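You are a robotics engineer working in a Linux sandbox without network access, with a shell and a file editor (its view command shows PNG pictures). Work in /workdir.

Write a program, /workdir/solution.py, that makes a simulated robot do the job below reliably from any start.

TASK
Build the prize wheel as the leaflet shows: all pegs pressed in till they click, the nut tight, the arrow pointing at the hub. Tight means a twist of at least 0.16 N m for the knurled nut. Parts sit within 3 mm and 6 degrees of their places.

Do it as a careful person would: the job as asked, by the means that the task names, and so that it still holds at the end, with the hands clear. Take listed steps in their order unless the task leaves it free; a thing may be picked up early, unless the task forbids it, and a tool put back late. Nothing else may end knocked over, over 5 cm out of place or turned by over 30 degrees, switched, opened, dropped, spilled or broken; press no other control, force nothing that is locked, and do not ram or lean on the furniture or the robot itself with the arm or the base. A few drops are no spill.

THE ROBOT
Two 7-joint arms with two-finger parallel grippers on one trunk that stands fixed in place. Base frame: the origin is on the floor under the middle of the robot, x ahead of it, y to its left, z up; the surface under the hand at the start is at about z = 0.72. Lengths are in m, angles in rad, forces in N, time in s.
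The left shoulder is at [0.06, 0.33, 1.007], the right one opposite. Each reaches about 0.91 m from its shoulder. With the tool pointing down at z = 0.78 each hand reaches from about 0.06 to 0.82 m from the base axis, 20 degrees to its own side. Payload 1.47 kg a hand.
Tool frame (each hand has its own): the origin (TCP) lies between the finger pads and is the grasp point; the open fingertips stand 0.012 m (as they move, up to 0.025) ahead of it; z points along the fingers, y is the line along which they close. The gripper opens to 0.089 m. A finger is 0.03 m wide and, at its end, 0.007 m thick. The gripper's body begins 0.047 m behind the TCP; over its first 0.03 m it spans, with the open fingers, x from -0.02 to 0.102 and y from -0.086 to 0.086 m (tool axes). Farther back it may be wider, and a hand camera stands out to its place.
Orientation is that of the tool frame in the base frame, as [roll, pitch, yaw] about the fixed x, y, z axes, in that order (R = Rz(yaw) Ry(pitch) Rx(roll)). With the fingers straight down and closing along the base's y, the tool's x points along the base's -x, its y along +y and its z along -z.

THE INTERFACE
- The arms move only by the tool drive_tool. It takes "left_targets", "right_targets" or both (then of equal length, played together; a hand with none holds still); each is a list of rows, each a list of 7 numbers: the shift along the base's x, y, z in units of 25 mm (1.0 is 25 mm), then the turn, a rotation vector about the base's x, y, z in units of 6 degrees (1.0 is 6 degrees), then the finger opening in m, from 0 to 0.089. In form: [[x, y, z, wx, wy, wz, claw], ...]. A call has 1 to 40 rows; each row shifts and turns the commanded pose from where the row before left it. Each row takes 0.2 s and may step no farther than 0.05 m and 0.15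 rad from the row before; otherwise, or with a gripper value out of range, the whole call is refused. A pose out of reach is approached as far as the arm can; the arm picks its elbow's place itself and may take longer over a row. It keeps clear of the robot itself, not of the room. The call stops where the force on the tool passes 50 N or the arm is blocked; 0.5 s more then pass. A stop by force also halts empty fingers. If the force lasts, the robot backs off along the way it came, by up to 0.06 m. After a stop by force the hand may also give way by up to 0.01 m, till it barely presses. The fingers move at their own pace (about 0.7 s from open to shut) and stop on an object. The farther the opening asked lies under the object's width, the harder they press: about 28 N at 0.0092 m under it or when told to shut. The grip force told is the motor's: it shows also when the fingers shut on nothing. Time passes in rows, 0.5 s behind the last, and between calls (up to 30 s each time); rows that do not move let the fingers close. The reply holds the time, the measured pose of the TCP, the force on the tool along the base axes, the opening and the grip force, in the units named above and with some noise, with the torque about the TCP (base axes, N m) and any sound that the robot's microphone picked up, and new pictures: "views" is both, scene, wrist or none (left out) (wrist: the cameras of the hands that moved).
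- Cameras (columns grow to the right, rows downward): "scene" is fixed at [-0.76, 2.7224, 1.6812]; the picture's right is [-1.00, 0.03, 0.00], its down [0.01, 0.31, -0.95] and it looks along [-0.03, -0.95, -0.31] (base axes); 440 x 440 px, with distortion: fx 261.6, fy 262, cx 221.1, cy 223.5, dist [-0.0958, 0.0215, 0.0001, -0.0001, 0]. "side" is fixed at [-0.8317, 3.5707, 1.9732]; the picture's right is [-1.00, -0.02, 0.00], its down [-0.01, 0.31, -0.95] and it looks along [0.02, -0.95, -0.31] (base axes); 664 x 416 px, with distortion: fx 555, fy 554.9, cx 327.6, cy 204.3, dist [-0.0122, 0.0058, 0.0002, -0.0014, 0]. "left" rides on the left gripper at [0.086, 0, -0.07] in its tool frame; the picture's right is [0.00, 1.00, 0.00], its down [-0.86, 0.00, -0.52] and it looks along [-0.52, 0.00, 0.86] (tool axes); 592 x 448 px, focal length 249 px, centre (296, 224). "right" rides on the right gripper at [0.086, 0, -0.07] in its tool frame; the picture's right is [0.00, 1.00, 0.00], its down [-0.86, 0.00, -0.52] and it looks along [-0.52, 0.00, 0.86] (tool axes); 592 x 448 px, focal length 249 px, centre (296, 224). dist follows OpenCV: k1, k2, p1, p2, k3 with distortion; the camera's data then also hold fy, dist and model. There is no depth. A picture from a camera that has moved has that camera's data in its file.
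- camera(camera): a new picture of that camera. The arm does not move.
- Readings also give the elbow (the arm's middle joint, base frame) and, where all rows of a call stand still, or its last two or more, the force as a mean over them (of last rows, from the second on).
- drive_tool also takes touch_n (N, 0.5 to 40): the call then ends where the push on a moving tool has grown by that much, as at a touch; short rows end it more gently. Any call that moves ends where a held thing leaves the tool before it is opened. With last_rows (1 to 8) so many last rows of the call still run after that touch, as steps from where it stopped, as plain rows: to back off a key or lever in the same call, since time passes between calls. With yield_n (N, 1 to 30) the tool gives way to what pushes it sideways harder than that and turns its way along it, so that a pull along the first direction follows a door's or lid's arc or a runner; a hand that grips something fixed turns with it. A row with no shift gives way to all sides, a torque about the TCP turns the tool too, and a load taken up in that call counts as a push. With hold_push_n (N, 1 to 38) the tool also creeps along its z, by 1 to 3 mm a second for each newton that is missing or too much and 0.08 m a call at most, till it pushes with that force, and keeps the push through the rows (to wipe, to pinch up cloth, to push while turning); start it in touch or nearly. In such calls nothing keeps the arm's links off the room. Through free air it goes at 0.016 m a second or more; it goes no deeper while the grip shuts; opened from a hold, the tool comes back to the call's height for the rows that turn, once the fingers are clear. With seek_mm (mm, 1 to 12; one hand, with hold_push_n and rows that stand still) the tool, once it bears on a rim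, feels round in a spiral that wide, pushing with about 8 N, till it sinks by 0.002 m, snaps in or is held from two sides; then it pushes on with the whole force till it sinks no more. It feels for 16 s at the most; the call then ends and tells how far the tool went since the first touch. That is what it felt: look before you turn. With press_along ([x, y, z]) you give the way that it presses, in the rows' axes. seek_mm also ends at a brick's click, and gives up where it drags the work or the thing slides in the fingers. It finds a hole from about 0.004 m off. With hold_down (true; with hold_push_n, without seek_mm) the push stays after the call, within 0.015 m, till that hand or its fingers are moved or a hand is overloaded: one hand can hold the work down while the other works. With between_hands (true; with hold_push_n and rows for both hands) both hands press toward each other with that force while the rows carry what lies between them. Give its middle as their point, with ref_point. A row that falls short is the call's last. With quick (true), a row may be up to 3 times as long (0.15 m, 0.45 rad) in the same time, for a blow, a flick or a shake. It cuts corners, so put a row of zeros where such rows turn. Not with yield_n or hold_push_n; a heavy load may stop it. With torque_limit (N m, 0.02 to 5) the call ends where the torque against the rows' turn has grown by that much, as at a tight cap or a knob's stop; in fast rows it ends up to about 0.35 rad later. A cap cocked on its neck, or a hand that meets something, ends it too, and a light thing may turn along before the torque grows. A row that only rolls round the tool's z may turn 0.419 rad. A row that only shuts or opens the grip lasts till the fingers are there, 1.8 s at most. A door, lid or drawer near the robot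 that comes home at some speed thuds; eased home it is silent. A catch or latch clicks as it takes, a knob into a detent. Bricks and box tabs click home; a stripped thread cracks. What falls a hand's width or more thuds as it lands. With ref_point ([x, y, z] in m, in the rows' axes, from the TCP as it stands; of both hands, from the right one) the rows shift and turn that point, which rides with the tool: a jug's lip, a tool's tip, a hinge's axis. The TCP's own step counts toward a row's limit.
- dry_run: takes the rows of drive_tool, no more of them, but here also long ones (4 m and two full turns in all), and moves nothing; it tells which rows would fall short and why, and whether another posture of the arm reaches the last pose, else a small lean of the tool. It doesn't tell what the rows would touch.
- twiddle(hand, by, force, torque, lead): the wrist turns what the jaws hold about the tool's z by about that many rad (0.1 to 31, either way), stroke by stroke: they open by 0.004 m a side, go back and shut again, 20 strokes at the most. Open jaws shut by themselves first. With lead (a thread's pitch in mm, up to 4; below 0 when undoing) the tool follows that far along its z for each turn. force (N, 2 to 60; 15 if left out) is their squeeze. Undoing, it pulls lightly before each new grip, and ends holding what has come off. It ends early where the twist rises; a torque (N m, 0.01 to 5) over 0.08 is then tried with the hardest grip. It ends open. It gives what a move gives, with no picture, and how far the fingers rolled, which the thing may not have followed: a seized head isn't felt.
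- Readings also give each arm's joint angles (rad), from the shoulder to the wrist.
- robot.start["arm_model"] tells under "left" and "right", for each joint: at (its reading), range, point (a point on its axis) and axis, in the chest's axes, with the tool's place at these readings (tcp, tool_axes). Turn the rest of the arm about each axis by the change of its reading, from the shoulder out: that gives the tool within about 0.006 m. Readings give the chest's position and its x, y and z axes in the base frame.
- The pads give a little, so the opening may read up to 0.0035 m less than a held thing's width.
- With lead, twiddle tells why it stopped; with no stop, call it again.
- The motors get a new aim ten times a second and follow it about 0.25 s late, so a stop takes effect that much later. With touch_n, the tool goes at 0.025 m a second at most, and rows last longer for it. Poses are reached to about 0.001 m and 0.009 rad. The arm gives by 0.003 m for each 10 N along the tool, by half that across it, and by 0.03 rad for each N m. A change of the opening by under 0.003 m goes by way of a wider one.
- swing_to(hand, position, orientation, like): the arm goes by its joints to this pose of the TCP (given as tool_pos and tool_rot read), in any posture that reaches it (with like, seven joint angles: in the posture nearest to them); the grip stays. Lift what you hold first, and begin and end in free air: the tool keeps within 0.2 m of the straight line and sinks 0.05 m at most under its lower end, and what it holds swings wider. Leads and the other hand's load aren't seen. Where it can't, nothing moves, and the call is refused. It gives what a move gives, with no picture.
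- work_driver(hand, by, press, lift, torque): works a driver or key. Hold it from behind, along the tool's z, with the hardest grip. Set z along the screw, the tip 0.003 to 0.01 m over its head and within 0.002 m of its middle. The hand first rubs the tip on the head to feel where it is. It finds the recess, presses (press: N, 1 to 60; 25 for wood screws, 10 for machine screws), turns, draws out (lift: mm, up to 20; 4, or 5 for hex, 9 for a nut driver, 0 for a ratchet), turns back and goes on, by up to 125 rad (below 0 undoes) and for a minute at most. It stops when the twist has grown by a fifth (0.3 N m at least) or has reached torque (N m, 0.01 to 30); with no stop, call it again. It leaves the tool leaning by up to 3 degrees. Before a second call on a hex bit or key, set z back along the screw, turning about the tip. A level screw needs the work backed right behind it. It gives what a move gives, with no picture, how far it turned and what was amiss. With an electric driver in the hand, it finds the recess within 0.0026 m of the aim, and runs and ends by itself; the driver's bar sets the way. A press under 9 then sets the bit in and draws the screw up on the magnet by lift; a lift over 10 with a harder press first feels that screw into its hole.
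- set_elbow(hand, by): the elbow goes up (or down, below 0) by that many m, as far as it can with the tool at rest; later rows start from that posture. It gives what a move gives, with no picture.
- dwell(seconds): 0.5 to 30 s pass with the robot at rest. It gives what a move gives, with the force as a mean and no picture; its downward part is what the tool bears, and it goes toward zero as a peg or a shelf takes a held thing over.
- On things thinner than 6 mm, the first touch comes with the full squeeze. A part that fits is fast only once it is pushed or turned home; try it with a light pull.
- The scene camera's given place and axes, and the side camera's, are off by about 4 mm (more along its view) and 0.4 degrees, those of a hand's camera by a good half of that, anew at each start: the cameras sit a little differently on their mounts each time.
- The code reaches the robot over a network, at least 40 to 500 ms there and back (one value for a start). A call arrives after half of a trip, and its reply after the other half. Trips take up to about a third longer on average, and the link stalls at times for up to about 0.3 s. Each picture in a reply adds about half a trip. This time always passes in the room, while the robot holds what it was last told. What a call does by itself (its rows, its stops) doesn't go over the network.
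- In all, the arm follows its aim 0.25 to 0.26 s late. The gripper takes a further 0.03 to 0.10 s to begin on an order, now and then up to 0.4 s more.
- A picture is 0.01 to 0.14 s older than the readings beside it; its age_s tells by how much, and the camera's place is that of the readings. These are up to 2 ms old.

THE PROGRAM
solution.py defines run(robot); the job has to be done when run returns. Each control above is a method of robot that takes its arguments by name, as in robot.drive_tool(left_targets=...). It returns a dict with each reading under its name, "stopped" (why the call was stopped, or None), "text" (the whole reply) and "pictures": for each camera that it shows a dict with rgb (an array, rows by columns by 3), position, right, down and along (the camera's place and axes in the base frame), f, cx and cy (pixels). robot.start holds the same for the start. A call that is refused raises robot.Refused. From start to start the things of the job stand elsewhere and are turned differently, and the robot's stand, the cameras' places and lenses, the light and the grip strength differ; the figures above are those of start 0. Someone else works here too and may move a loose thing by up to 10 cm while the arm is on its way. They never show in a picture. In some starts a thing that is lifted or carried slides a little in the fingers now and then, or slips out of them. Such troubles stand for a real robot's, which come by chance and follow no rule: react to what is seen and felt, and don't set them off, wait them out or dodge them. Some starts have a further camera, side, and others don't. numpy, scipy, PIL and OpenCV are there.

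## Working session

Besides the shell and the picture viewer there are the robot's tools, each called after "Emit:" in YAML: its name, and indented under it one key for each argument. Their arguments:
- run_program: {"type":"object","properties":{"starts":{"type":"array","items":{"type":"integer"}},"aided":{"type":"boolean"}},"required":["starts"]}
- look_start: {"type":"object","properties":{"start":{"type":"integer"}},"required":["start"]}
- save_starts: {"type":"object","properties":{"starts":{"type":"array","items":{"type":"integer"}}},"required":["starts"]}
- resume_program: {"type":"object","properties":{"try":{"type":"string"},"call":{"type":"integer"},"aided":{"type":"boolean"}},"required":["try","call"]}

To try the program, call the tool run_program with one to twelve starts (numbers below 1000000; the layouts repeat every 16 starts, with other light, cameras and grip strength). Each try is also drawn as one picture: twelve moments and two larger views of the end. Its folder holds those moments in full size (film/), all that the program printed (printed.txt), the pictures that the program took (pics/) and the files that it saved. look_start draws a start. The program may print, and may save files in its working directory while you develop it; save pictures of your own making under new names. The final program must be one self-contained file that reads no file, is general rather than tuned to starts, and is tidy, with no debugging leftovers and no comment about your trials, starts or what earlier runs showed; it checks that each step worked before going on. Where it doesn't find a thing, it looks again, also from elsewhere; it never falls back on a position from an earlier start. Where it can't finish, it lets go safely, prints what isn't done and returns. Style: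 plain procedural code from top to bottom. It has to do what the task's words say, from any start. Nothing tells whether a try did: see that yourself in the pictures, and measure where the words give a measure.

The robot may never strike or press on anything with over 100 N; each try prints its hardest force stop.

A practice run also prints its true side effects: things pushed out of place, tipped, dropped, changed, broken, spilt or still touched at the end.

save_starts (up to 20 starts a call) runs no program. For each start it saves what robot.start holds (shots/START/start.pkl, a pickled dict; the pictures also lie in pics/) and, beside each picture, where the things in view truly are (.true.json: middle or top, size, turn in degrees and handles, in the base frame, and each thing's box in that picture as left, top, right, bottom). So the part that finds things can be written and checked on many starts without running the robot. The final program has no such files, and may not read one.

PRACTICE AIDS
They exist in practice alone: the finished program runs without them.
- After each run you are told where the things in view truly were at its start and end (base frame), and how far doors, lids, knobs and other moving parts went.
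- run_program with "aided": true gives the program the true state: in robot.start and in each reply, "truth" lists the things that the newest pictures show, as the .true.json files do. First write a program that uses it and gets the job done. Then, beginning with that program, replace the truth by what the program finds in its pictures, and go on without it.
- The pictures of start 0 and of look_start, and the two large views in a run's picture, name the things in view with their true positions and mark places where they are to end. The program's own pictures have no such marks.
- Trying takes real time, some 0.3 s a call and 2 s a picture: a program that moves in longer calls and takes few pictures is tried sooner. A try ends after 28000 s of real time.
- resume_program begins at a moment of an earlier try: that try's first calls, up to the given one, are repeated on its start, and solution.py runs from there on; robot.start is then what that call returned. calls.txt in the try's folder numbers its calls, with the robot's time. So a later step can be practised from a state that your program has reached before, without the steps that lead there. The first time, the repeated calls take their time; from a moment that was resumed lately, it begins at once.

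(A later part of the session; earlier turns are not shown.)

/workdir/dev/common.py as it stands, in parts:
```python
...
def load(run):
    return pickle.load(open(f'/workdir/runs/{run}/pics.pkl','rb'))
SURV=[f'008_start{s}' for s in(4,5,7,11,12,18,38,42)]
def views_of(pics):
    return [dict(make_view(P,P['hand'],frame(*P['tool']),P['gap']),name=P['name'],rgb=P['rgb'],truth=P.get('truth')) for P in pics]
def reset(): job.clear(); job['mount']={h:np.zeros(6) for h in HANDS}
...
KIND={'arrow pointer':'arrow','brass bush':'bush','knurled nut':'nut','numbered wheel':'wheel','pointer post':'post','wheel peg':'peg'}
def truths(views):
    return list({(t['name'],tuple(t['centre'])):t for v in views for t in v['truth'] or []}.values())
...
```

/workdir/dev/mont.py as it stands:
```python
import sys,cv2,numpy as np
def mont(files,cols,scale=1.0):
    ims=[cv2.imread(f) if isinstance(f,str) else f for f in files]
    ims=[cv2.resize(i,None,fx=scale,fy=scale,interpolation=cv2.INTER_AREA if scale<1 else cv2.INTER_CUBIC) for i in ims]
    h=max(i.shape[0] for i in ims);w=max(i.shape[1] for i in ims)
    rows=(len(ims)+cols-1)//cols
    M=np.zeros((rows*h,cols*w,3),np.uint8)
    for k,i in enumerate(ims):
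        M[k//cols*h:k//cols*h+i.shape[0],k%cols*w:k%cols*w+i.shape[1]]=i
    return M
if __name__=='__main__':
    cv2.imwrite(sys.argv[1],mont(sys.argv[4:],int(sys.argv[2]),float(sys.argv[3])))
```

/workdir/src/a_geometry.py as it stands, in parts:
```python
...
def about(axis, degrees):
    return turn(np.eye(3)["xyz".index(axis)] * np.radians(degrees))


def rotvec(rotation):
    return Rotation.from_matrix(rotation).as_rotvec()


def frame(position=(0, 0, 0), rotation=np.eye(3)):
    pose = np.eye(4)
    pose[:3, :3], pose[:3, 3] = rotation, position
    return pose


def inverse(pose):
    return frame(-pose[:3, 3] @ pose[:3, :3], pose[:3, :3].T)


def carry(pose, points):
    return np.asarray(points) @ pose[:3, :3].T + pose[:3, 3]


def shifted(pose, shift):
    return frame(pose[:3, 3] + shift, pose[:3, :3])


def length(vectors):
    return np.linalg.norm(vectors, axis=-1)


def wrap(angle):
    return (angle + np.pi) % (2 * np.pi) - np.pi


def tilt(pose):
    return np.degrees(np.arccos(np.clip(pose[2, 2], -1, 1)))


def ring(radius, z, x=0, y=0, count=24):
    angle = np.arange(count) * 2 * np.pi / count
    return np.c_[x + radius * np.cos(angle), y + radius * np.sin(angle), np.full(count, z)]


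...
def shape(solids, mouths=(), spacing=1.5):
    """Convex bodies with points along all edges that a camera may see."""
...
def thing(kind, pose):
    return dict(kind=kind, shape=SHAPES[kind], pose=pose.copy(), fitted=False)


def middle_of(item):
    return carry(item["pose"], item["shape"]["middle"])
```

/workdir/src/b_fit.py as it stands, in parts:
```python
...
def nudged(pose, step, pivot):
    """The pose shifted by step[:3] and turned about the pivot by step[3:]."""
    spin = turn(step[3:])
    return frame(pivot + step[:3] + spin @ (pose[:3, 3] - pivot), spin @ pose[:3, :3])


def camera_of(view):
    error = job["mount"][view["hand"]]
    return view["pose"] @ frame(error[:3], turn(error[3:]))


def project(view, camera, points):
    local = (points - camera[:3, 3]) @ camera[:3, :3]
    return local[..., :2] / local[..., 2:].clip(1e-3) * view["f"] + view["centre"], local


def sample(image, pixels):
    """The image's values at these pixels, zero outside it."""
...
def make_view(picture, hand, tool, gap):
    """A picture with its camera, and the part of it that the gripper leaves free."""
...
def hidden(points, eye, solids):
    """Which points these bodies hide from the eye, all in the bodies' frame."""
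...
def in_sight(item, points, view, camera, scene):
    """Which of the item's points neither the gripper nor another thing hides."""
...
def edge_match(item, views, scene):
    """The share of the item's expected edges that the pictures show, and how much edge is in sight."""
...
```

View /workdir/dev/m1.png

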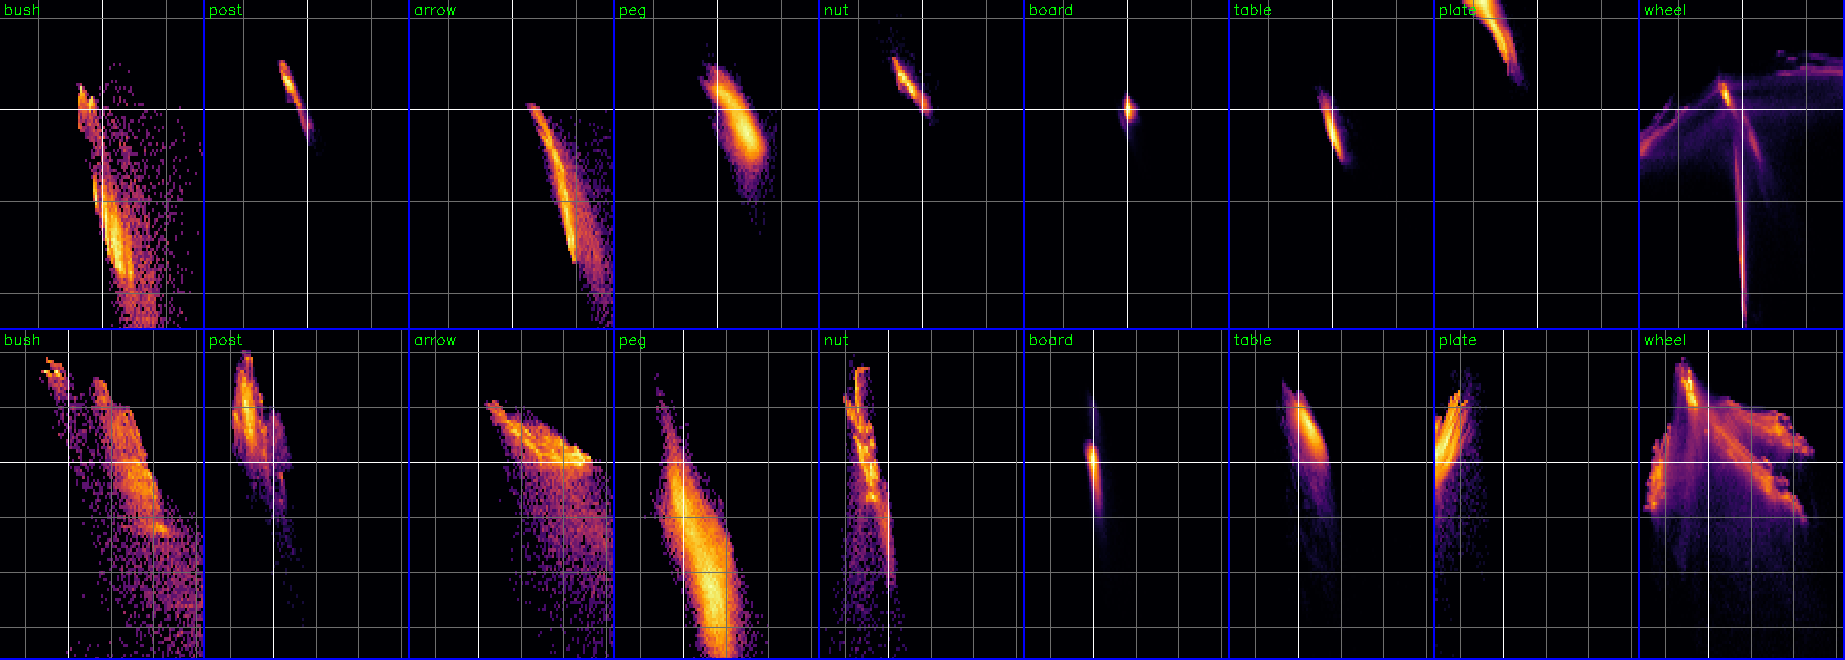

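```bash
cd /workdir && cat > src/c_find.py <<'E'


# ---------------------------------------------------------------- finding the parts

CELL = 0.001
MAP_CORNER, MAP_SIZE = np.array([0.2, -0.8]), (900, 1600)
COLOURS = {"peg": 0, "arrow": 1, "bush": 2, "nut": 3, "post": 3, "wheel": 4, "rig": 5}
PART_COUNT = {"wheel": 1, "post": 1, "arrow": 1, "bush": 1, "nut": 1, "peg": 8}


def grid(*ranges):
    return np.stack(np.meshgrid(*ranges, indexing="ij"), -1).reshape(-1, len(ranges))


def ramp(values, nought, one):
    return ((values - nought) / (one - nought)).clip(0, 1)


def inner_points(model, count=60):
    points = np.random.default_rng(0).uniform(model["corners"].min(0), model["corners"].max(0), (40 * count, 3))
    depth = [(points @ body["planes"][:, :3].T + body["planes"][:, 3]).max(1) for body in model["solids"]]
    return points[np.min(depth, 0) < -0.0005][:count]


def attitudes(leans, headings, rolls=(0,)):
    return [about("z", heading) @ about("y", lean) @ about("x", roll)
            for lean in leans for heading in headings for roll in rolls]


INNER = {kind: inner_points(SHAPES[kind]) for kind in PART_COUNT}
WASHER_ATTITUDES = [np.eye(3)] + attitudes((25, 50, 85), range(0, 360, 30))
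ATTITUDES = {
    "peg": [np.eye(3)] + attitudes((30, 60, 90, 110), range(0, 360, 20)),
    "bush": WASHER_ATTITUDES,
    "nut": WASHER_ATTITUDES,
    "post": attitudes((0,), (0, 30, 60)) + attitudes((45, 70, 90, 110), range(0, 360, 15)),
    "arrow": attitudes((-25, 0, 20), range(0, 360, 15), (0, 90, 180, 270)) + attitudes((-90,), range(0, 360, 30)),
}


def cells(points):
    index = ((points[..., :2] - MAP_CORNER) / CELL + 0.5).astype(int)
    return index[..., 0].clip(0, MAP_SIZE[0] - 1), index[..., 1].clip(0, MAP_SIZE[1] - 1)


def height_map(scene):
    """How high the table and these things reach, for each square mm."""
    heights = np.full(MAP_SIZE, job["rig"]["pose"][2, 3] - 0.012, np.float32)
    for item in scene:
        for body in item["shape"]["solids"]:
            rows, columns = cells(carry(item["pose"], body["corners"]))
            window = heights[rows.min():rows.max() + 1, columns.min():columns.max() + 1]
            covered = np.zeros(window.shape, np.uint8)
            cv2.fillConvexPoly(covered, cv2.convexHull(np.c_[columns - columns.min(), rows - rows.min()].astype(np.int32)), 1)
            normals = body["planes"][:, :3] @ item["pose"][:3, :3].T
            offsets = body["planes"][:, 3] - normals @ item["pose"][:3, 3]
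            roof = normals[:, 2] > 0.05
            spots = (np.argwhere(covered) + (rows.min(), columns.min())) * CELL + MAP_CORNER
            top = ((-offsets[roof] - spots @ normals[roof, :2].T) / normals[roof, 2]).min(1)
            window[covered > 0] = np.maximum(window[covered > 0], top)
    return heights


def colours_of(view):
    """How well each pixel's colour suits each kind of thing. The board's brown is the measure for light and cast."""
    if "colours" not in view:
        board = np.array([1.17, 1.0, 0.88]) * np.median(view["image"])
        if "rig" in job:
            spots = carry(job["rig"]["pose"], grid(np.arange(-0.16, 0.165, 0.01), np.arange(-0.37, 0.375, 0.01), [0.001]))
            camera = camera_of(view)
            seen = in_sight(job["rig"], spots, view, camera, everything())
            seen &= ~hidden(carry(inverse(job["rig"]["pose"]), spots), carry(inverse(job["rig"]["pose"]), camera[:3, 3]),
                            SHAPES["rig"]["solids"])
            if seen.sum() > 30:
                shades = sample(view["image"], project(view, camera, spots[seen])[0])
                shades = shades[np.argsort(shades.sum(1))]
                job["brown"][view["hand"]] = np.median(shades[len(shades) // 5:len(shades) * 3 // 5], 0)
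            board = job["brown"].get(view["hand"], board)
        ratio = (view["image"] + 4) / (board.astype(np.float32) + 4)
        red, blue = np.log(ratio[..., 0] / ratio[..., 1]), np.log(ratio[..., 2] / ratio[..., 1])
        light, cold = np.log(ratio.mean(2)), blue - red
        view["colours"] = [
            ramp(4 * red + 1.6 * blue - light, 0.5, 0.9) * ramp(light, 0, -0.3) * ramp(np.abs(blue + 0.1), 0.45, 0.3)
            * ramp(red, 0.55, 0.42),
            ramp(red + 0.3 * light + 0.15 * blue, 0.12, 0.22) * ramp(red, 0.12, 0.2) * ramp(blue, 0.1, 0),
            np.maximum(ramp(blue, -0.3, -0.45) * ramp(red + 0.3 * blue, 0.2, 0.1), 0.7 * ramp(light, 0.6, 0.75)),
            ramp(cold, 0.04, 0.14) * ramp(cold, 0.7, 0.5),
            np.maximum(ramp(np.abs(red), 0.22, 0.35) * ramp(red - blue + 0.5, -0.1, 0.1), ramp(blue, -0.35, -0.5)),
            ramp(cold, 0.35, 0.55) * ramp(blue, 0.1, 0.25)]
    return view["colours"]


def colour_vote(kind, points, views):
    """How well the views agree on the kind's colour at these points, and how many of them see each point."""
    total, count = np.zeros(points.shape[:-1]), np.zeros(points.shape[:-1])
    for view in views:
        pixels, local = project(view, camera_of(view), points)
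        seen = sample(view["free"], pixels) * ramp(length(local), 0.6, 0.45) * (local[..., 2] > 0.02)
        total += seen * sample(colours_of(view)[COLOURS[kind]], pixels)
        count += seen
    return total / np.maximum(count, 1e-6), count


def colour_match(item, views, scene):
    """The share of the item's visible body that has its colour, and the share that is in sight."""
    points, total, count = carry(item["pose"], INNER[item["kind"]]), 0.0, 0
    for view in views:
        camera = camera_of(view)
        seen = in_sight(item, points, view, camera, scene)
        total += sample(colours_of(view)[COLOURS[item["kind"]]], project(view, camera, points[seen])[0]).sum()
        count += seen.sum()
    return total / max(count, 1), count / len(points)


def everything():
    return [job["rig"]] + job["parts"]


def views_on(point, views):
    """The views that show this point from near enough."""
    showing = []
    for view in views:
        pixels, local = project(view, camera_of(view), point)
        if local[2] > 0.03 and length(local) < 0.52 and sample(view["inside"], pixels) > 0.5:
            showing.append(view)
    return showing


def find_rig(views):
    """A first pose of the board, from the blue plate on it, or None."""
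    rows, columns = np.arange(0.2, 1.1, 0.004), np.arange(-0.7, 0.7, 0.004)
    spots, evidence, count = grid(rows, columns, [0.752]), 0, 0
    for view in views:
        pixels, local = project(view, camera_of(view), spots)
        seen = sample(view["free"], pixels) * (local[:, 2] > 0.02)
        evidence, count = evidence + seen * (2 * sample(colours_of(view)[COLOURS["rig"]], pixels) - 1), count + seen
    evidence = (evidence / np.maximum(count, 1)).reshape(len(rows), -1).astype(np.float32)
    best, found = 0.5, None
    offsets = grid(*[np.arange(-50, 51) * 0.004] * 2, [0])
    for heading in range(-30, 31, 2):
        beyond = (np.abs(offsets @ about("z", heading))[:, :2] - (0.1225, 0.1)).max(1)
        plate, border = beyond < 0, (beyond > 0) & (beyond < 0.03)
        pattern = (plate / plate.sum() - border / border.sum()).reshape(101, 101) / 2
        score = cv2.filter2D(evidence, -1, pattern.astype(np.float32), borderType=cv2.BORDER_CONSTANT)
        if score.max() > best:
            best, found = score.max(), frame(spots[score.argmax()], about("z", heading))
    return found if found is None else found @ frame((0.0225, 0, -0.02))


def settle(item, views, scene):
    """Sets a part that stands nearly upright exactly so, on what is under it."""
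    pose = item["pose"]
    if item["kind"] in ("bush", "nut") and pose[2, 2] < 0:
        pose = pose @ frame(rotation=about("x", 180))
    item["pose"] = pose
    if tilt(pose) < {"wheel": 1.5, "arrow": 5}.get(item["kind"], 9):
        level = nudged(pose, np.r_[0, 0, 0, np.cross(pose[:3, 2], UP) / np.sinc(np.radians(tilt(pose)) / np.pi)], middle_of(item))
        foot = level[2, 3] + item["shape"]["corners"][:, 2].min()
        floors = job["rig"]["pose"][2, 3] + np.array([-0.012, 0, 0.02, 0.042])
        floor = floors[np.abs(floors - foot).argmin()]
        if abs(floor - foot) < 0.003:
            item["pose"] = shifted(level, UP * (floor - foot))
            fit([item], [ON_ITS_FACE], views, (3, 2, 2), scene)


def best_fit(kind, poses, views, scene):
    """Fits the part from each of these poses and gives the best outcome with its score."""
    outcomes = []
    for pose in poses:
        item = thing(kind, pose)
        fit([item], [ANY_WAY], views, (7, 5, 4, 3, 2), scene)
        edges, amount = edge_match(item, views, scene)
        colour, sight = colour_match(item, views, scene)
        outcomes.append((edges * min(1, 0.3 + colour) * min(1, sight / 1.5, amount / 30), item))
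    return max(outcomes, key=lambda outcome: outcome[0])


def likely_poses(kind, seed, views, ground, count):
    """The poses near the seed in which the part, resting on the ground, best fills its colour."""
    model, rotations = SHAPES[kind], np.array(ATTITUDES[kind])
    span = 0.4 * model["radius"] + 0.002
    middles = seed + grid(*[np.linspace(-span, span, 7)] * 2, [0])
    corners = np.einsum("rij,cj->rci", rotations, model["corners"][::1 + len(model["corners"]) // 40] - model["middle"])
    inner = np.einsum("rij,cj->rci", rotations, INNER[kind][:30] - model["middle"])
    middles = np.repeat(middles[None], len(rotations), 0)
    middles[..., 2] = (ground[cells(middles[:, :, None] + corners[:, None])] - corners[:, None, :, 2]).max(2)
    middles = np.concatenate([middles, middles - 0.009 * UP], 1) if kind in ("peg", "post") else middles
    score = colour_vote(kind, middles[:, :, None] + inner[:, None], views)[0].mean(2)
    order = np.argsort(-score.max(1) - 0.1 * (rotations[:, 2, 2] > 0.999))[:count]
    return [frame(middles[r, score[r].argmax()] - rotations[r] @ model["middle"], rotations[r]) for r in order]


def sector_colours(pose, views, radii):
    """The mean colour of each of the wheel's sectors, in steps of 3 degrees."""
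    points = carry(pose, np.array([ring(radius, 10, count=120) for radius in radii]) / 1000)
    total, count = np.zeros((120, 3)), np.zeros((120, 1))
    for view in views:
        pixels = project(view, camera_of(view), points)[0]
        seen = sample(view["free"], pixels)[..., None]
        total, count = total + (seen * sample(view["image"], pixels)).sum(0), count + seen.sum(0)
    return total / np.maximum(count, 1e-6) + 4


def turn_wheel_to_pattern(item, views):
    """Turns the wheel's frame so that the red sector with the 1 lies between its first and second hole."""
    shades = np.log(sector_colours(item["pose"], views, (28, 34, 40, 82)))
    shades -= shades.mean(1, keepdims=True)
    pattern = np.tile(np.repeat([[2, -1, -1], [0, 0, 0], [-2, 1.5, 0.5], [1, 0.7, -1.7]], 15, 0), (2, 1))
    steps = int(np.argmax([(np.roll(shades, -k, 0) * pattern).sum() for k in range(60)]))
    pose = item["pose"] @ frame(rotation=about("z", 3 * steps - 1.5))
    digits = sector_colours(pose, views, range(44, 72, 2))[:, 1]
    ink = [digits[k + 3:k + 13].mean() - min(digits[k + 2:k + 4].mean(), digits[k + 12:k + 14].mean()) for k in (0, 60)]
    item["pose"] = pose @ frame(rotation=about("z", 180 * (ink[0] > ink[1])))


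def find_wheel(views, scene):
    rig = job["rig"]["pose"]
    rows, columns = np.arange(-0.32, 0.25, 0.004), np.arange(-0.6, 0.6, 0.004)
    beyond = length(grid(*[np.arange(-30, 31) * 0.004] * 2)).reshape(61, 61)
    disc, border = (beyond > 0.02) & (beyond < 0.088), (beyond > 0.095) & (beyond < 0.12)
    pattern, outcomes = (disc / disc.sum() - border / border.sum()).astype(np.float32), []
    for height in (0.002, 0.012, 0.027, 0.042, 0.06):
        spots = carry(rig, grid(rows, columns, [height]))
        vote, count = colour_vote("wheel", spots, views)
        score = cv2.filter2D((vote ** 2 * (count > 1.2)).reshape(len(rows), -1).astype(np.float32), -1, pattern)
        if score.max() > 0.25:
            item = thing("wheel", frame(spots[score.argmax()] - 0.01 * UP))
            near = views_on(middle_of(item), views)
            fit([item], [(0.02, 0.02, 0.02, 0.3, 0.3, FIXED)], near, (16, 12, 9, 6, 4), scene)
            turn_wheel_to_pattern(item, near)
            fit([item], [ANY_WAY], near, (5, 4, 3, 2), scene)
            outcomes.append((edge_match(item, near, scene)[0], item, near))
    score, item, near = max(outcomes, key=lambda outcome: outcome[0], default=(0, None, None))
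    if score < 0.5:
        return []
    turn_wheel_to_pattern(item, near)
    fit([item], [ANY_WAY], near, (4, 3, 2), scene)
    settle(item, near, scene)
    return [item]


def find_parts(kind, wanted, views, scene):
    """Up to so many parts of this kind that the views show and that aren't in the scene yet."""
    if kind == "wheel":
        return find_wheel(views, scene)
    ground, found = height_map([item for item in scene if item["kind"] in ("rig", "wheel")]), []
    spots = carry(job["rig"]["pose"], grid(np.arange(-0.27, 0.24, 0.002), np.arange(-0.62, 0.62, 0.002), [0]))
    seeds, strengths = [], []
    for height in (0.006, 0.02) if kind in ("peg", "post") else (0.006,):
        spots[:, 2] = ground[cells(spots)] + height
        vote, count = colour_vote(kind, spots, views)
        strength = cv2.GaussianBlur((vote * ramp(count, 1.2, 2.2)).reshape(255, -1), (0, 0), 1.5).ravel()
        seeds.append(spots[strength > 0.45])
        strengths.append(strength[strength > 0.45])
    seeds, strengths = np.vstack(seeds), np.concatenate(strengths)

    def rule_out(item):
        local = carry(inverse(item["pose"]), seeds)
        for body in item["shape"]["solids"]:
            strengths[(local @ body["planes"][:, :3].T + body["planes"][:, 3]).max(1) < 0.005] = 0

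    for item in scene:
        if item["kind"] not in ("rig", "wheel"):
            rule_out(item)
    strengths[carry(inverse(job["rig"]["pose"]), seeds)[:, 0] > 0.175] *= 0.5
    for _ in range(25 + 2 * wanted):
        if len(found) == wanted or not strengths.any():
            break
        seed = seeds[strengths.argmax()]
        strengths[length(seeds - seed) < 0.012] = 0
        near = views_on(seed, views)
        score, item = best_fit(kind, likely_poses(kind, seed, near, ground, 10 if kind == "arrow" else 6), near, scene + found)
        apart = min(length(middle_of(item) - middle_of(other)) for other in scene + found)
        note("seed", kind, seed.round(3), round(score, 2), middle_of(item).round(4), round(tilt(item["pose"])))
        if score > 0.5 and apart > 0.009:
            settle(item, near, scene + found)
            found.append(item)
            rule_out(item)
    return found


def note(*words):
    pass
E
cat > dev/t3.py <<'E'
from common import *
import common
if len(sys.argv)>1: common.note=lambda *a: print('   ',*a)
def reset2(): reset(); job['brown']={}; job['parts']=[]
for s in range(16):
    reset2(); st=pickle.load(open(f'/workdir/shots/{s}/start.pkl','rb'))
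    V=[make_view(st['pictures'][h],h,frame(st[h+'_tool_pos'],Rotation.from_euler('xyz',st[h+'_tool_rot']).as_matrix()),0.089) for h in HANDS]
    r=find_rig(V); print(s,None if r is None else (r[:3,3].round(3).tolist(),round(np.degrees(rotvec(r[:3,:3])[2]))),end='; ')
print()
cal=pickle.load(open('/workdir/dev/cal.pkl','rb'))
for run in (SURV if len(sys.argv)<2 else [SURV[int(sys.argv[1])]]):
    reset2(); V=views_of(load(run)); T=truths(V); job['mount']=cal[run][0]; job['rig']=thing('rig',cal[run][1]); msg=[]
    for kind,n in PART_COUNT.items():
        t0=time.time(); f=find_parts(kind,n,V,everything()); job['parts']+=f; e=[]
        for i in f:
            t=min([t for t in T if KIND.get(t['name'])==kind],key=lambda t:length(middle_of(i)-t['centre']))
            e.append(f"{length(middle_of(i)-t['centre'])*1000:.1f}"+(f"/T{tilt(i['pose']):.0f}:{t['tilt']}" if t['tilt']+tilt(i['pose'])>0.5 else '')+(f"/y{np.degrees(wrap(np.arctan2(i['pose'][1,0],i['pose'][0,0])-np.radians(t['yaw']-90*(kind=='arrow')))):.0f}" if kind in('wheel','arrow') else ''))
        msg.append(f"{kind} {len(f)}/{n} {time.time()-t0:.1f}s {' '.join(e)}")
    print(run,' | '.join(msg))
E
cd dev && python3 t3.py
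```

```text
0 ([0.607, 0.088, 0.732], 0); 1 ([0.611, 0.04, 0.732], 0); 2 ([0.611, 0.088, 0.732], 0); 3 ([0.611, 0.04, 0.732], 0); 4 ([0.607, 0.14, 0.732], 0); 5 ([0.607, 0.136, 0.732], 0); 6 ([0.611, -0.06, 0.732], 0); 7 ([0.607, -0.008, 0.732], 0); 8 ([0.607, 0.136, 0.732], 0); 9 ([0.611, 0.04, 0.732], 0); 10 ([0.607, -0.012, 0.732], 0); 11 ([0.655, 0.088, 0.732], 0); 12 ([0.607, 0.132, 0.732], 0); 13 ([0.607, 0.036, 0.732], 0); 14 ([0.607, 0.04, 0.732], 0); 15 ([0.611, 0.036, 0.732], 0); Traceback (most recent call last):
  File "/workdir/dev/t3.py", line 14, in <module>
    t0=time.time(); f=find_parts(kind,n,V,everything()); job['parts']+=f; e=[]
                      ~~~~~~~~~~^^^^^^^^^^^^^^^^^^^^^^^
  File "/workdir/src/c_find.py", line 245, in find_parts
    return find_wheel(views, scene)
  File "/workdir/src/c_find.py", line 228, in find_wheel
    near = views_on(middle_of(item), views)
  File "/workdir/src/c_find.py", line 124, in views_on
    if local[2] > 0.03 and length(local) < 0.52 and sample(view["inside"], pixels) > 0.5:
                                                    ~~~~~~^^^^^^^^^^^^^^^^^^^^^^^^
  File "/workdir/src/b_fit.py", line 33, in sample
    return values[:len(flat)].reshape(*np.shape(pixels)[:-1], *image.shape[2:])
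           ~~~~~~~~~~~~~~~~~~~~~~~~~~^^^^^^^^^^^^^^^^^^^^^^^^^^^^^^^^^^^^^^^^^^
TypeError: reshape() takes exactly 1 argument (0 given)
```

```bash
cd /workdir && sed -i 's/return values\[:len(flat)\].reshape(\*np.shape(pixels)\[:-1\], \*image.shape\[2:\])/return values[:len(flat)].reshape(np.shape(pixels)[:-1] + image.shape[2:])/' src/b_fit.py && cd dev && python3 t3.py | tail -8
```

```text
008_start4 wheel 1/1 1.4s 0.4/y0 | post 0/1 10.8s  | arrow 1/1 1.0s 0.3/y0 | bush 1/1 2.4s 0.4 | nut 1/1 6.2s 0.6 | peg 8/8 3.8s 0.2/T58:58 0.5 0.5 0.4 0.5 0.5 0.5 0.6
008_start5 wheel 1/1 1.3s 0.8/y-0 | post 1/1 8.6s 0.3 | arrow 1/1 0.9s 1.1/y-0 | bush 1/1 6.6s 0.7 | nut 1/1 4.5s 0.3 | peg 8/8 5.2s 0.9/T91:90 1.0 23.1/T81:0 0.9 1.0 0.9 0.9 0.9
008_start7 wheel 1/1 1.2s 0.2/y-0 | post 0/1 11.7s  | arrow 1/1 1.1s 0.3/y0 | bush 1/1 3.2s 1.0/T42:39 | nut 1/1 5.6s 0.6 | peg 8/8 3.2s 0.7 1.0 1.0 1.0 0.6 0.6 1.0 0.7
008_start11 wheel 1/1 0.9s 1.1/y0 | post 0/1 10.1s  | arrow 1/1 1.2s 1.7/y0 | bush 1/1 1.2s 0.9 | nut 0/1 7.2s  | peg 8/8 3.4s 0.9 0.6 0.9 0.5 1.2 0.9 1.1 1.3
008_start12 wheel 1/1 1.1s 0.9/y-0 | post 1/1 9.7s 0.5 | arrow 1/1 1.1s 0.9/y0 | bush 1/1 0.5s 1.0 | nut 1/1 3.1s 0.9 | peg 8/8 3.6s 0.5 0.6 0.5 0.6 0.9 0.9 0.9 1.0
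008_start18 wheel 1/1 1.3s 1.2/y-0 | post 1/1 8.3s 1.1 | arrow 1/1 0.9s 1.8/T25:24/y3 | bush 1/1 7.6s 1.1 | nut 1/1 4.9s 1.1 | peg 8/8 5.2s 0.8 0.8 0.7 0.7 1.0 0.9 4.3/T3:0 1.0
008_start38 wheel 1/1 1.2s 0.3/y0 | post 1/1 7.3s 0.3 | arrow 1/1 1.0s 0.6/y0 | bush 1/1 6.9s 0.4 | nut 1/1 4.7s 0.2 | peg 8/8 4.3s 0.7 0.6 0.6 0.7 0.8 0.6 0.7 0.5
008_start42 wheel 1/1 1.2s 0.5/y0 | post 0/1 10.9s  | arrow 1/1 0.9s 0.9/T11:11/y-0 | bush 1/1 3.4s 0.7 | nut 0/1 6.8s  | peg 8/8 3.3s 0.6 0.4 0.6 0.5 0.4 0.5 0.5 0.5
```

```bash
cd /workdir/dev && cat > t4.py <<'E'
from common import *
cal=pickle.load(open('/workdir/dev/cal.pkl','rb')); ims=[]
for run in (SURV[3],SURV[5]):
    reset(); job['brown']={}; job['parts']=[]; V=views_of(load(run)); job['mount']=cal[run][0]; job['rig']=thing('rig',cal[run][1])
    job['parts']+=find_wheel(V,everything()); ground=height_map(everything())
    spots = carry(job["rig"]["pose"], grid(np.arange(-0.27, 0.24, 0.002), np.arange(-0.62, 0.62, 0.002), [0]))
    for kind,h in(('nut',.006),('bush',.006),('peg',.02)):
        spots[:,2]=ground[cells(spots)]+h; vote,count=colour_vote(kind,spots,V)
        ims.append(cv2.applyColorMap(((vote*ramp(count,1.2,2.2)).reshape(255,-1)*255).astype(np.uint8),cv2.COLORMAP_VIRIDIS)[::-1,::-1])
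    for k in(3,2,0): ims.append(cv2.applyColorMap((colours_of(V[1 if k!=2 else 5])[k]*255).astype(np.uint8),cv2.COLORMAP_VIRIDIS)[40:295])
cv2.imwrite('m1.png',mont(ims,3))
E
python3 t4.py; python3 t3.py 1 | grep -A12 -m1 'seed peg' | cut -c1-150; python3 t3.py 5 | grep 'seed peg'
```

```text
    seed peg [ 0.418 -0.08   0.726] 0.72 [ 0.4205 -0.0804  0.7265] 91
    seed peg [ 0.462 -0.144  0.738] 0.39 [ 0.4696 -0.1442  0.7408] 33
    seed peg [0.414 0.038 0.74 ] 0.84 [0.4151 0.0385 0.7389] 0
    seed peg [ 0.526 -0.032  0.738] 0.52 [ 0.5335 -0.03    0.7321] 81
    seed peg [ 0.548 -0.09   0.738] 0.87 [ 0.5491 -0.0896  0.7504] 0
    seed peg [ 0.578 -0.086  0.738] 0.49 [ 0.5903 -0.0835  0.738 ] 47
    seed peg [0.396 0.294 0.726] 0.3 [0.3971 0.2858 0.723 ] 86
    seed peg [ 0.686 -0.038  0.752] 0.88 [ 0.6883 -0.0376  0.7506] 1
    seed peg [ 0.55  -0.028  0.752] 0.8 [ 0.5479 -0.0274  0.7496] 1
    seed peg [0.408 0.37  0.74 ] 0.32 [0.4086 0.3691 0.7343] 29
    seed peg [0.396 0.322 0.726] 0.26 [0.3969 0.3313 0.7218] 74
    seed peg [ 0.45  -0.148  0.738] 0.31 [ 0.4493 -0.1479  0.7371] 103
    seed peg [ 0.596 -0.082  0.752] 0.8 [ 0.5981 -0.0816  0.7505] 0
    seed peg [ 0.46  -0.135  0.737] 0.71 [ 0.4633 -0.1336  0.7498] 1
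    seed peg [ 0.506 -0.127  0.737] 0.74 [ 0.5082 -0.1268  0.7503] 1
    seed peg [ 0.472 -0.051  0.751] 0.73 [ 0.4733 -0.0507  0.7501] 1
    seed peg [ 0.546 -0.089  0.737] 0.76 [ 0.5473 -0.0896  0.7502] 1
    seed peg [ 0.526 -0.095  0.737] 0.46 [ 0.5325 -0.0922  0.7335] 96
    seed peg [ 0.692 -0.137  0.751] 0.83 [ 0.6937 -0.1367  0.7497] 0
    seed peg [ 0.488 -0.133  0.737] 0.44 [ 0.494  -0.1301  0.7338] 95
    seed peg [ 0.628 -0.085  0.737] 0.69 [ 0.6293 -0.0847  0.7481] 1
    seed peg [ 0.462 -0.055  0.737] 0.36 [ 0.4605 -0.0529  0.7319] 65
    seed peg [ 0.474 -0.137  0.737] 0.41 [ 0.4691 -0.1329  0.7487] 30
    seed peg [ 0.57  -0.071  0.737] 0.67 [ 0.5851 -0.0656  0.7457] 3
    seed peg [ 0.647 -0.269  0.737] 0.36 [ 0.6516 -0.2684  0.7365] 29
    seed peg [ 0.584 -0.121  0.745] 0.79 [ 0.5852 -0.1209  0.7492] 1
```

View /workdir/dev/m1.png

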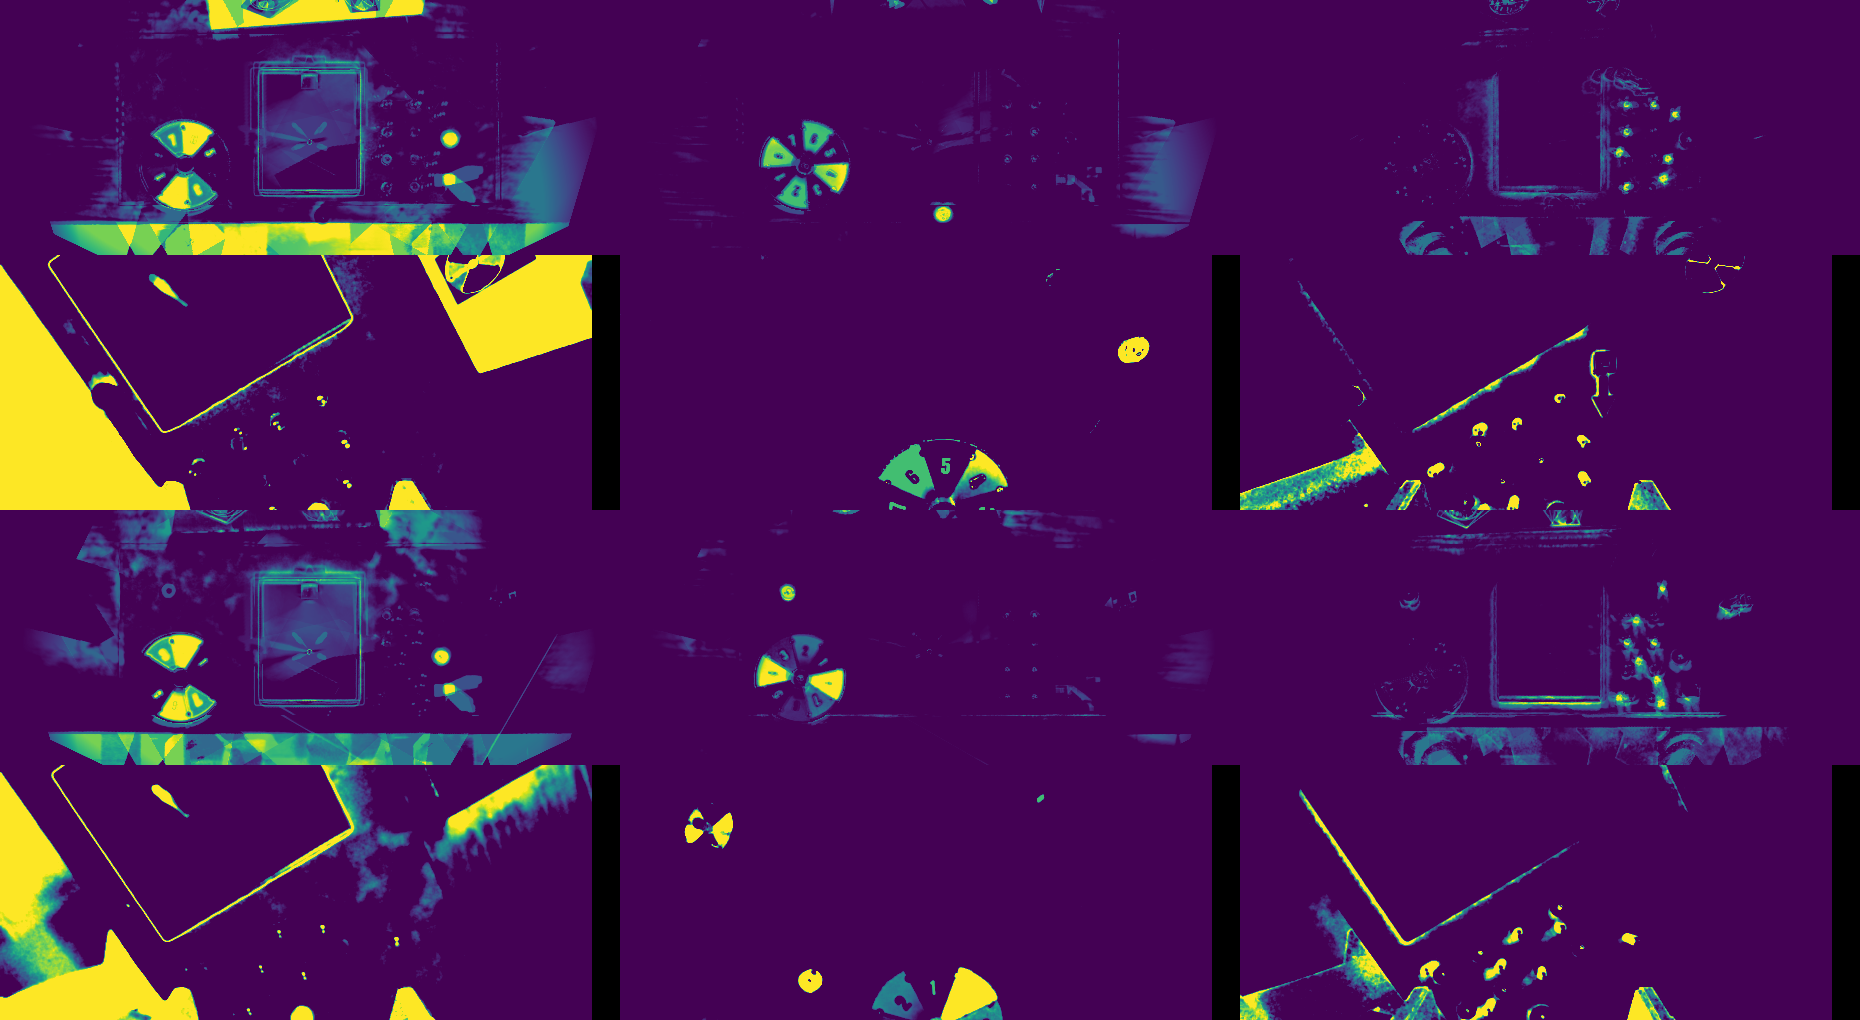

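```bash
cd /workdir && python3 - <<'E'
s=open('src/c_find.py').read()
a=s.index('def settle('); b=s.index('def likely_poses')
s=s[:a]+'''def ground_map(scene):
    """The heights on which a loose part can rest, the floors of the holders included."""
    ground, rig = height_map([item for item in scene if item["kind"] in ("rig", "wheel")]), job["rig"]["pose"]
    for (x, y), size in [(spot, 5) for spot in HOLDERS] + [(POST_HOLDER, 11)]:
        hollow = grid(*[np.arange(-size, size + 0.1, 0.5)] * 2, [0]) + (x, y, 0)
        ground[cells(carry(rig, hollow / 1000))] = rig[2, 3]
    return ground


def depth_in_ground(item, ground):
    """How far the part would have to rise to rest on the ground; below zero if it floats."""
    corners = carry(item["pose"], item["shape"]["corners"])
    beside = corners[:, None] + np.vstack([ring(0.002, 0, count=4), np.zeros(3)])
    under = ground[cells(beside)]
    return max((under.min(1) - corners[:, 2]).max(), min((under.max(1) - corners[:, 2]).max(), 0))


def settle(item, views, scene, ground):
    """Sets a part that stands nearly upright exactly so, on what is under it."""
    if item["kind"] in ("bush", "nut") and item["pose"][2, 2] < 0:
        item["pose"] = item["pose"] @ frame(rotation=about("x", 180))
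    pose = item["pose"]
    if tilt(pose) < {"wheel": 1.5, "arrow": 5}.get(item["kind"], 9):
        lean = np.cross(pose[:3, 2], UP) / np.sinc(np.radians(tilt(pose)) / np.pi)
        level = dict(item, pose=nudged(pose, np.r_[0, 0, 0, lean], middle_of(item)))
        rise = depth_in_ground(level, ground)
        if abs(rise) < 0.006:
            item["pose"] = shifted(level["pose"], UP * rise)
            fit([item], [ON_ITS_FACE], views, (3, 2, 2), scene)


def likeness(item, views, scene):
    """From 0 to 1: how well the views bear out that the part is where it is thought to be."""
    edges, amount = edge_match(item, views, scene)
    colour, sight = colour_match(item, views, scene)
    return edges * min(1, 0.4 + colour) * min(1, sight / min(1.5, 0.4 * len(views) + 0.01), amount / 15)


def best_fit(kind, poses, views, scene, ground):
    """Fits the part from each of these poses and gives the best outcome with its score."""
    outcomes = []
    for pose in poses:
        item = thing(kind, pose)
        fit([item], [ANY_WAY], views, (7, 5, 4, 3, 2), scene)
        settle(item, views, scene, ground)
        misfit = ramp(np.abs(depth_in_ground(item, ground)), 0.002, 0.006)
        outcomes.append((likeness(item, views, scene) * (1 - 0.35 * misfit), item))
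    return max(outcomes, key=lambda outcome: outcome[0])


'''+s[b:]
s=s.replace('''    middles = np.concatenate([middles, middles - 0.009 * UP], 1) if kind in ("peg", "post") else middles
''','''    if kind in ("peg", "post"):
        middles = np.concatenate([middles, middles - 0.009 * UP * (rotations[:, None, 2:, 2] > 0.999)], 1)
''')
s=s.replace("    settle(item, near, scene)\n    return [item]","    settle(item, near, scene, ground_map(scene))\n    return [item]")
a=s.index('def find_parts('); b=s.index('def note(')
s=s[:a]+'''def seeds_for(kind, views, ground):
    """Spots on the table with the kind's colour, each with a rank; a patch of about the part's size ranks highest."""
    rows, columns = np.arange(-0.24, 0.24, 0.002), np.arange(-0.62, 0.62, 0.002)
    local = grid(rows, columns, [0])
    spots, seeds, ranks = carry(job["rig"]["pose"], local), [], []
    spots[:, 2] = cv2.dilate(ground, np.ones((5, 5)))[cells(spots)]
    usual = 1 - 0.5 * ((local[:, 0] < -0.215) | (local[:, 0] > 0.18) | (spots[:, 2] > job["rig"]["pose"][2, 3] + 0.0205))
    spots[:, 2] = cv2.morphologyEx(ground, cv2.MORPH_OPEN, np.ones((35, 35)))[cells(spots)]
    for heights in {"peg": [(0.006,), (0.015, 0.028)], "post": [(0.009,), (0.025, 0.05)]}.get(kind, [(0.007,)]):
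        votes = [colour_vote(kind, spots + UP * height, views) for height in heights]
        vote = np.mean([share * ramp(count, 1.2, 2.2) for share, count in votes], 0).reshape(len(rows), -1)
        core = cv2.GaussianBlur(vote, (0, 0), 1.5 if kind == "peg" else 2.5)
        rank = (core - 0.9 * cv2.GaussianBlur(vote, (0, 0), 12)).ravel() * usual
        seeds.append(spots[core.ravel() > 0.4] + UP * np.mean(heights))
        ranks.append(rank[core.ravel() > 0.4].clip(0.01))
    return np.vstack(seeds), np.concatenate(ranks)


def outside_of(item, points):
    """About how far these points lie outside the part."""
    local = carry(inverse(item["pose"]), points)
    return np.min([(local @ body["planes"][:, :3].T + body["planes"][:, 3]).max(1) for body in item["shape"]["solids"]], 0)


def overlaps(item, scene):
    inner = carry(item["pose"], INNER[item["kind"]])
    return any((outside_of(other, inner) < 0).mean() > 0.2 for other in scene if other["kind"] not in ("rig", "wheel"))


def find_parts(kind, wanted, views, scene):
    """Up to so many parts of this kind that the views show and that aren't in the scene yet."""
    if kind == "wheel":
        return find_wheel(views, scene)
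    ground, found, doubtful = ground_map(scene), [], []
    seeds, ranks = seeds_for(kind, views, ground)
    for item in scene:
        if item["kind"] not in ("rig", "wheel"):
            ranks[outside_of(item, seeds) < 0.005] = 0
    for _ in range(20 + 2 * wanted):
        if len(found) == wanted or not ranks.any():
            break
        seed = seeds[ranks.argmax()]
        ranks[length(seeds - seed) < 0.01] = 0
        near = views_on(seed, views)
        poses = likely_poses(kind, seed, near, ground, 10 if kind == "arrow" else 6)
        score, item = best_fit(kind, poses, near, scene + found, ground)
        note("seed", kind, seed.round(3), round(score, 2), middle_of(item).round(4), round(tilt(item["pose"])))
        if score > 0.62 and not overlaps(item, scene + found):
            found.append(item)
            ranks[outside_of(item, seeds) < 0.006] = 0
        elif score > 0.48:
            doubtful.append((score, item))
    for _, item in sorted(doubtful, key=lambda outcome: -outcome[0]):
        if len(found) < wanted and not overlaps(item, scene + found):
            found.append(item)
    return found


'''+s[b:]
open('src/c_find.py','w').write(s)
E
cd dev && python3 t3.py | tail -8
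```

```text
008_start4 wheel 1/1 1.2s 0.4/y0 | post 1/1 1.5s 0.4 | arrow 1/1 1.1s 0.3/y0 | bush 1/1 0.6s 0.4 | nut 1/1 6.8s 0.6 | peg 8/8 3.8s 0.5 0.5 0.5 0.5 0.3/T57:58 0.6 0.4 0.5
008_start5 wheel 1/1 1.3s 0.8/y-0 | post 1/1 1.3s 0.3 | arrow 1/1 1.0s 1.1/y-0 | bush 1/1 0.6s 0.7 | nut 1/1 0.5s 0.3 | peg 8/8 7.0s 1.0 0.9 1.0 0.9 1.0 1.1/T93:90 0.9 1.0
008_start7 wheel 1/1 1.1s 0.2/y-0 | post 1/1 4.0s 0.9 | arrow 1/1 1.1s 0.3/y0 | bush 1/1 0.5s 1.0/T42:39 | nut 1/1 0.5s 0.5 | peg 8/8 4.1s 0.9 0.6 1.0 1.0 1.2 1.0 0.7 0.6
008_start11 wheel 1/1 1.0s 1.1/y0 | post 1/1 1.4s 1.4 | arrow 1/1 1.1s 1.7/y0 | bush 1/1 0.6s 0.9 | nut 1/1 0.5s 1.4 | peg 8/8 4.2s 1.0 0.9 0.6 1.2 0.6 1.1 1.3 1.1
008_start12 wheel 1/1 1.2s 0.9/y-0 | post 1/1 1.4s 0.5 | arrow 1/1 1.8s 0.9/y0 | bush 1/1 0.5s 1.0 | nut 1/1 0.5s 0.9 | peg 8/8 4.2s 1.0 0.9 1.1 0.6 0.9 1.1 1.4 0.9
008_start18 wheel 1/1 1.4s 1.2/y-0 | post 1/1 1.3s 0.8 | arrow 1/1 0.9s 1.8/T25:24/y3 | bush 1/1 0.5s 1.1 | nut 1/1 0.5s 1.1 | peg 8/8 5.5s 1.0 0.7 0.8 0.8 0.9 0.7 0.8 1.0
008_start38 wheel 1/1 1.2s 0.3/y0 | post 1/1 1.3s 0.3 | arrow 1/1 1.0s 0.6/y0 | bush 1/1 0.6s 0.4 | nut 1/1 7.0s 0.2 | peg 8/8 4.0s 0.6 0.5 0.7 0.5 0.6 0.7 0.7 0.8
008_start42 wheel 1/1 1.2s 0.5/y0 | post 1/1 1.5s 0.3 | arrow 1/1 1.0s 0.9/T11:11/y-0 | bush 1/1 0.5s 0.7 | nut 1/1 0.6s 0.3 | peg 8/8 4.2s 0.4 0.4 0.6 0.5 0.6 0.5 0.5 0.5
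```

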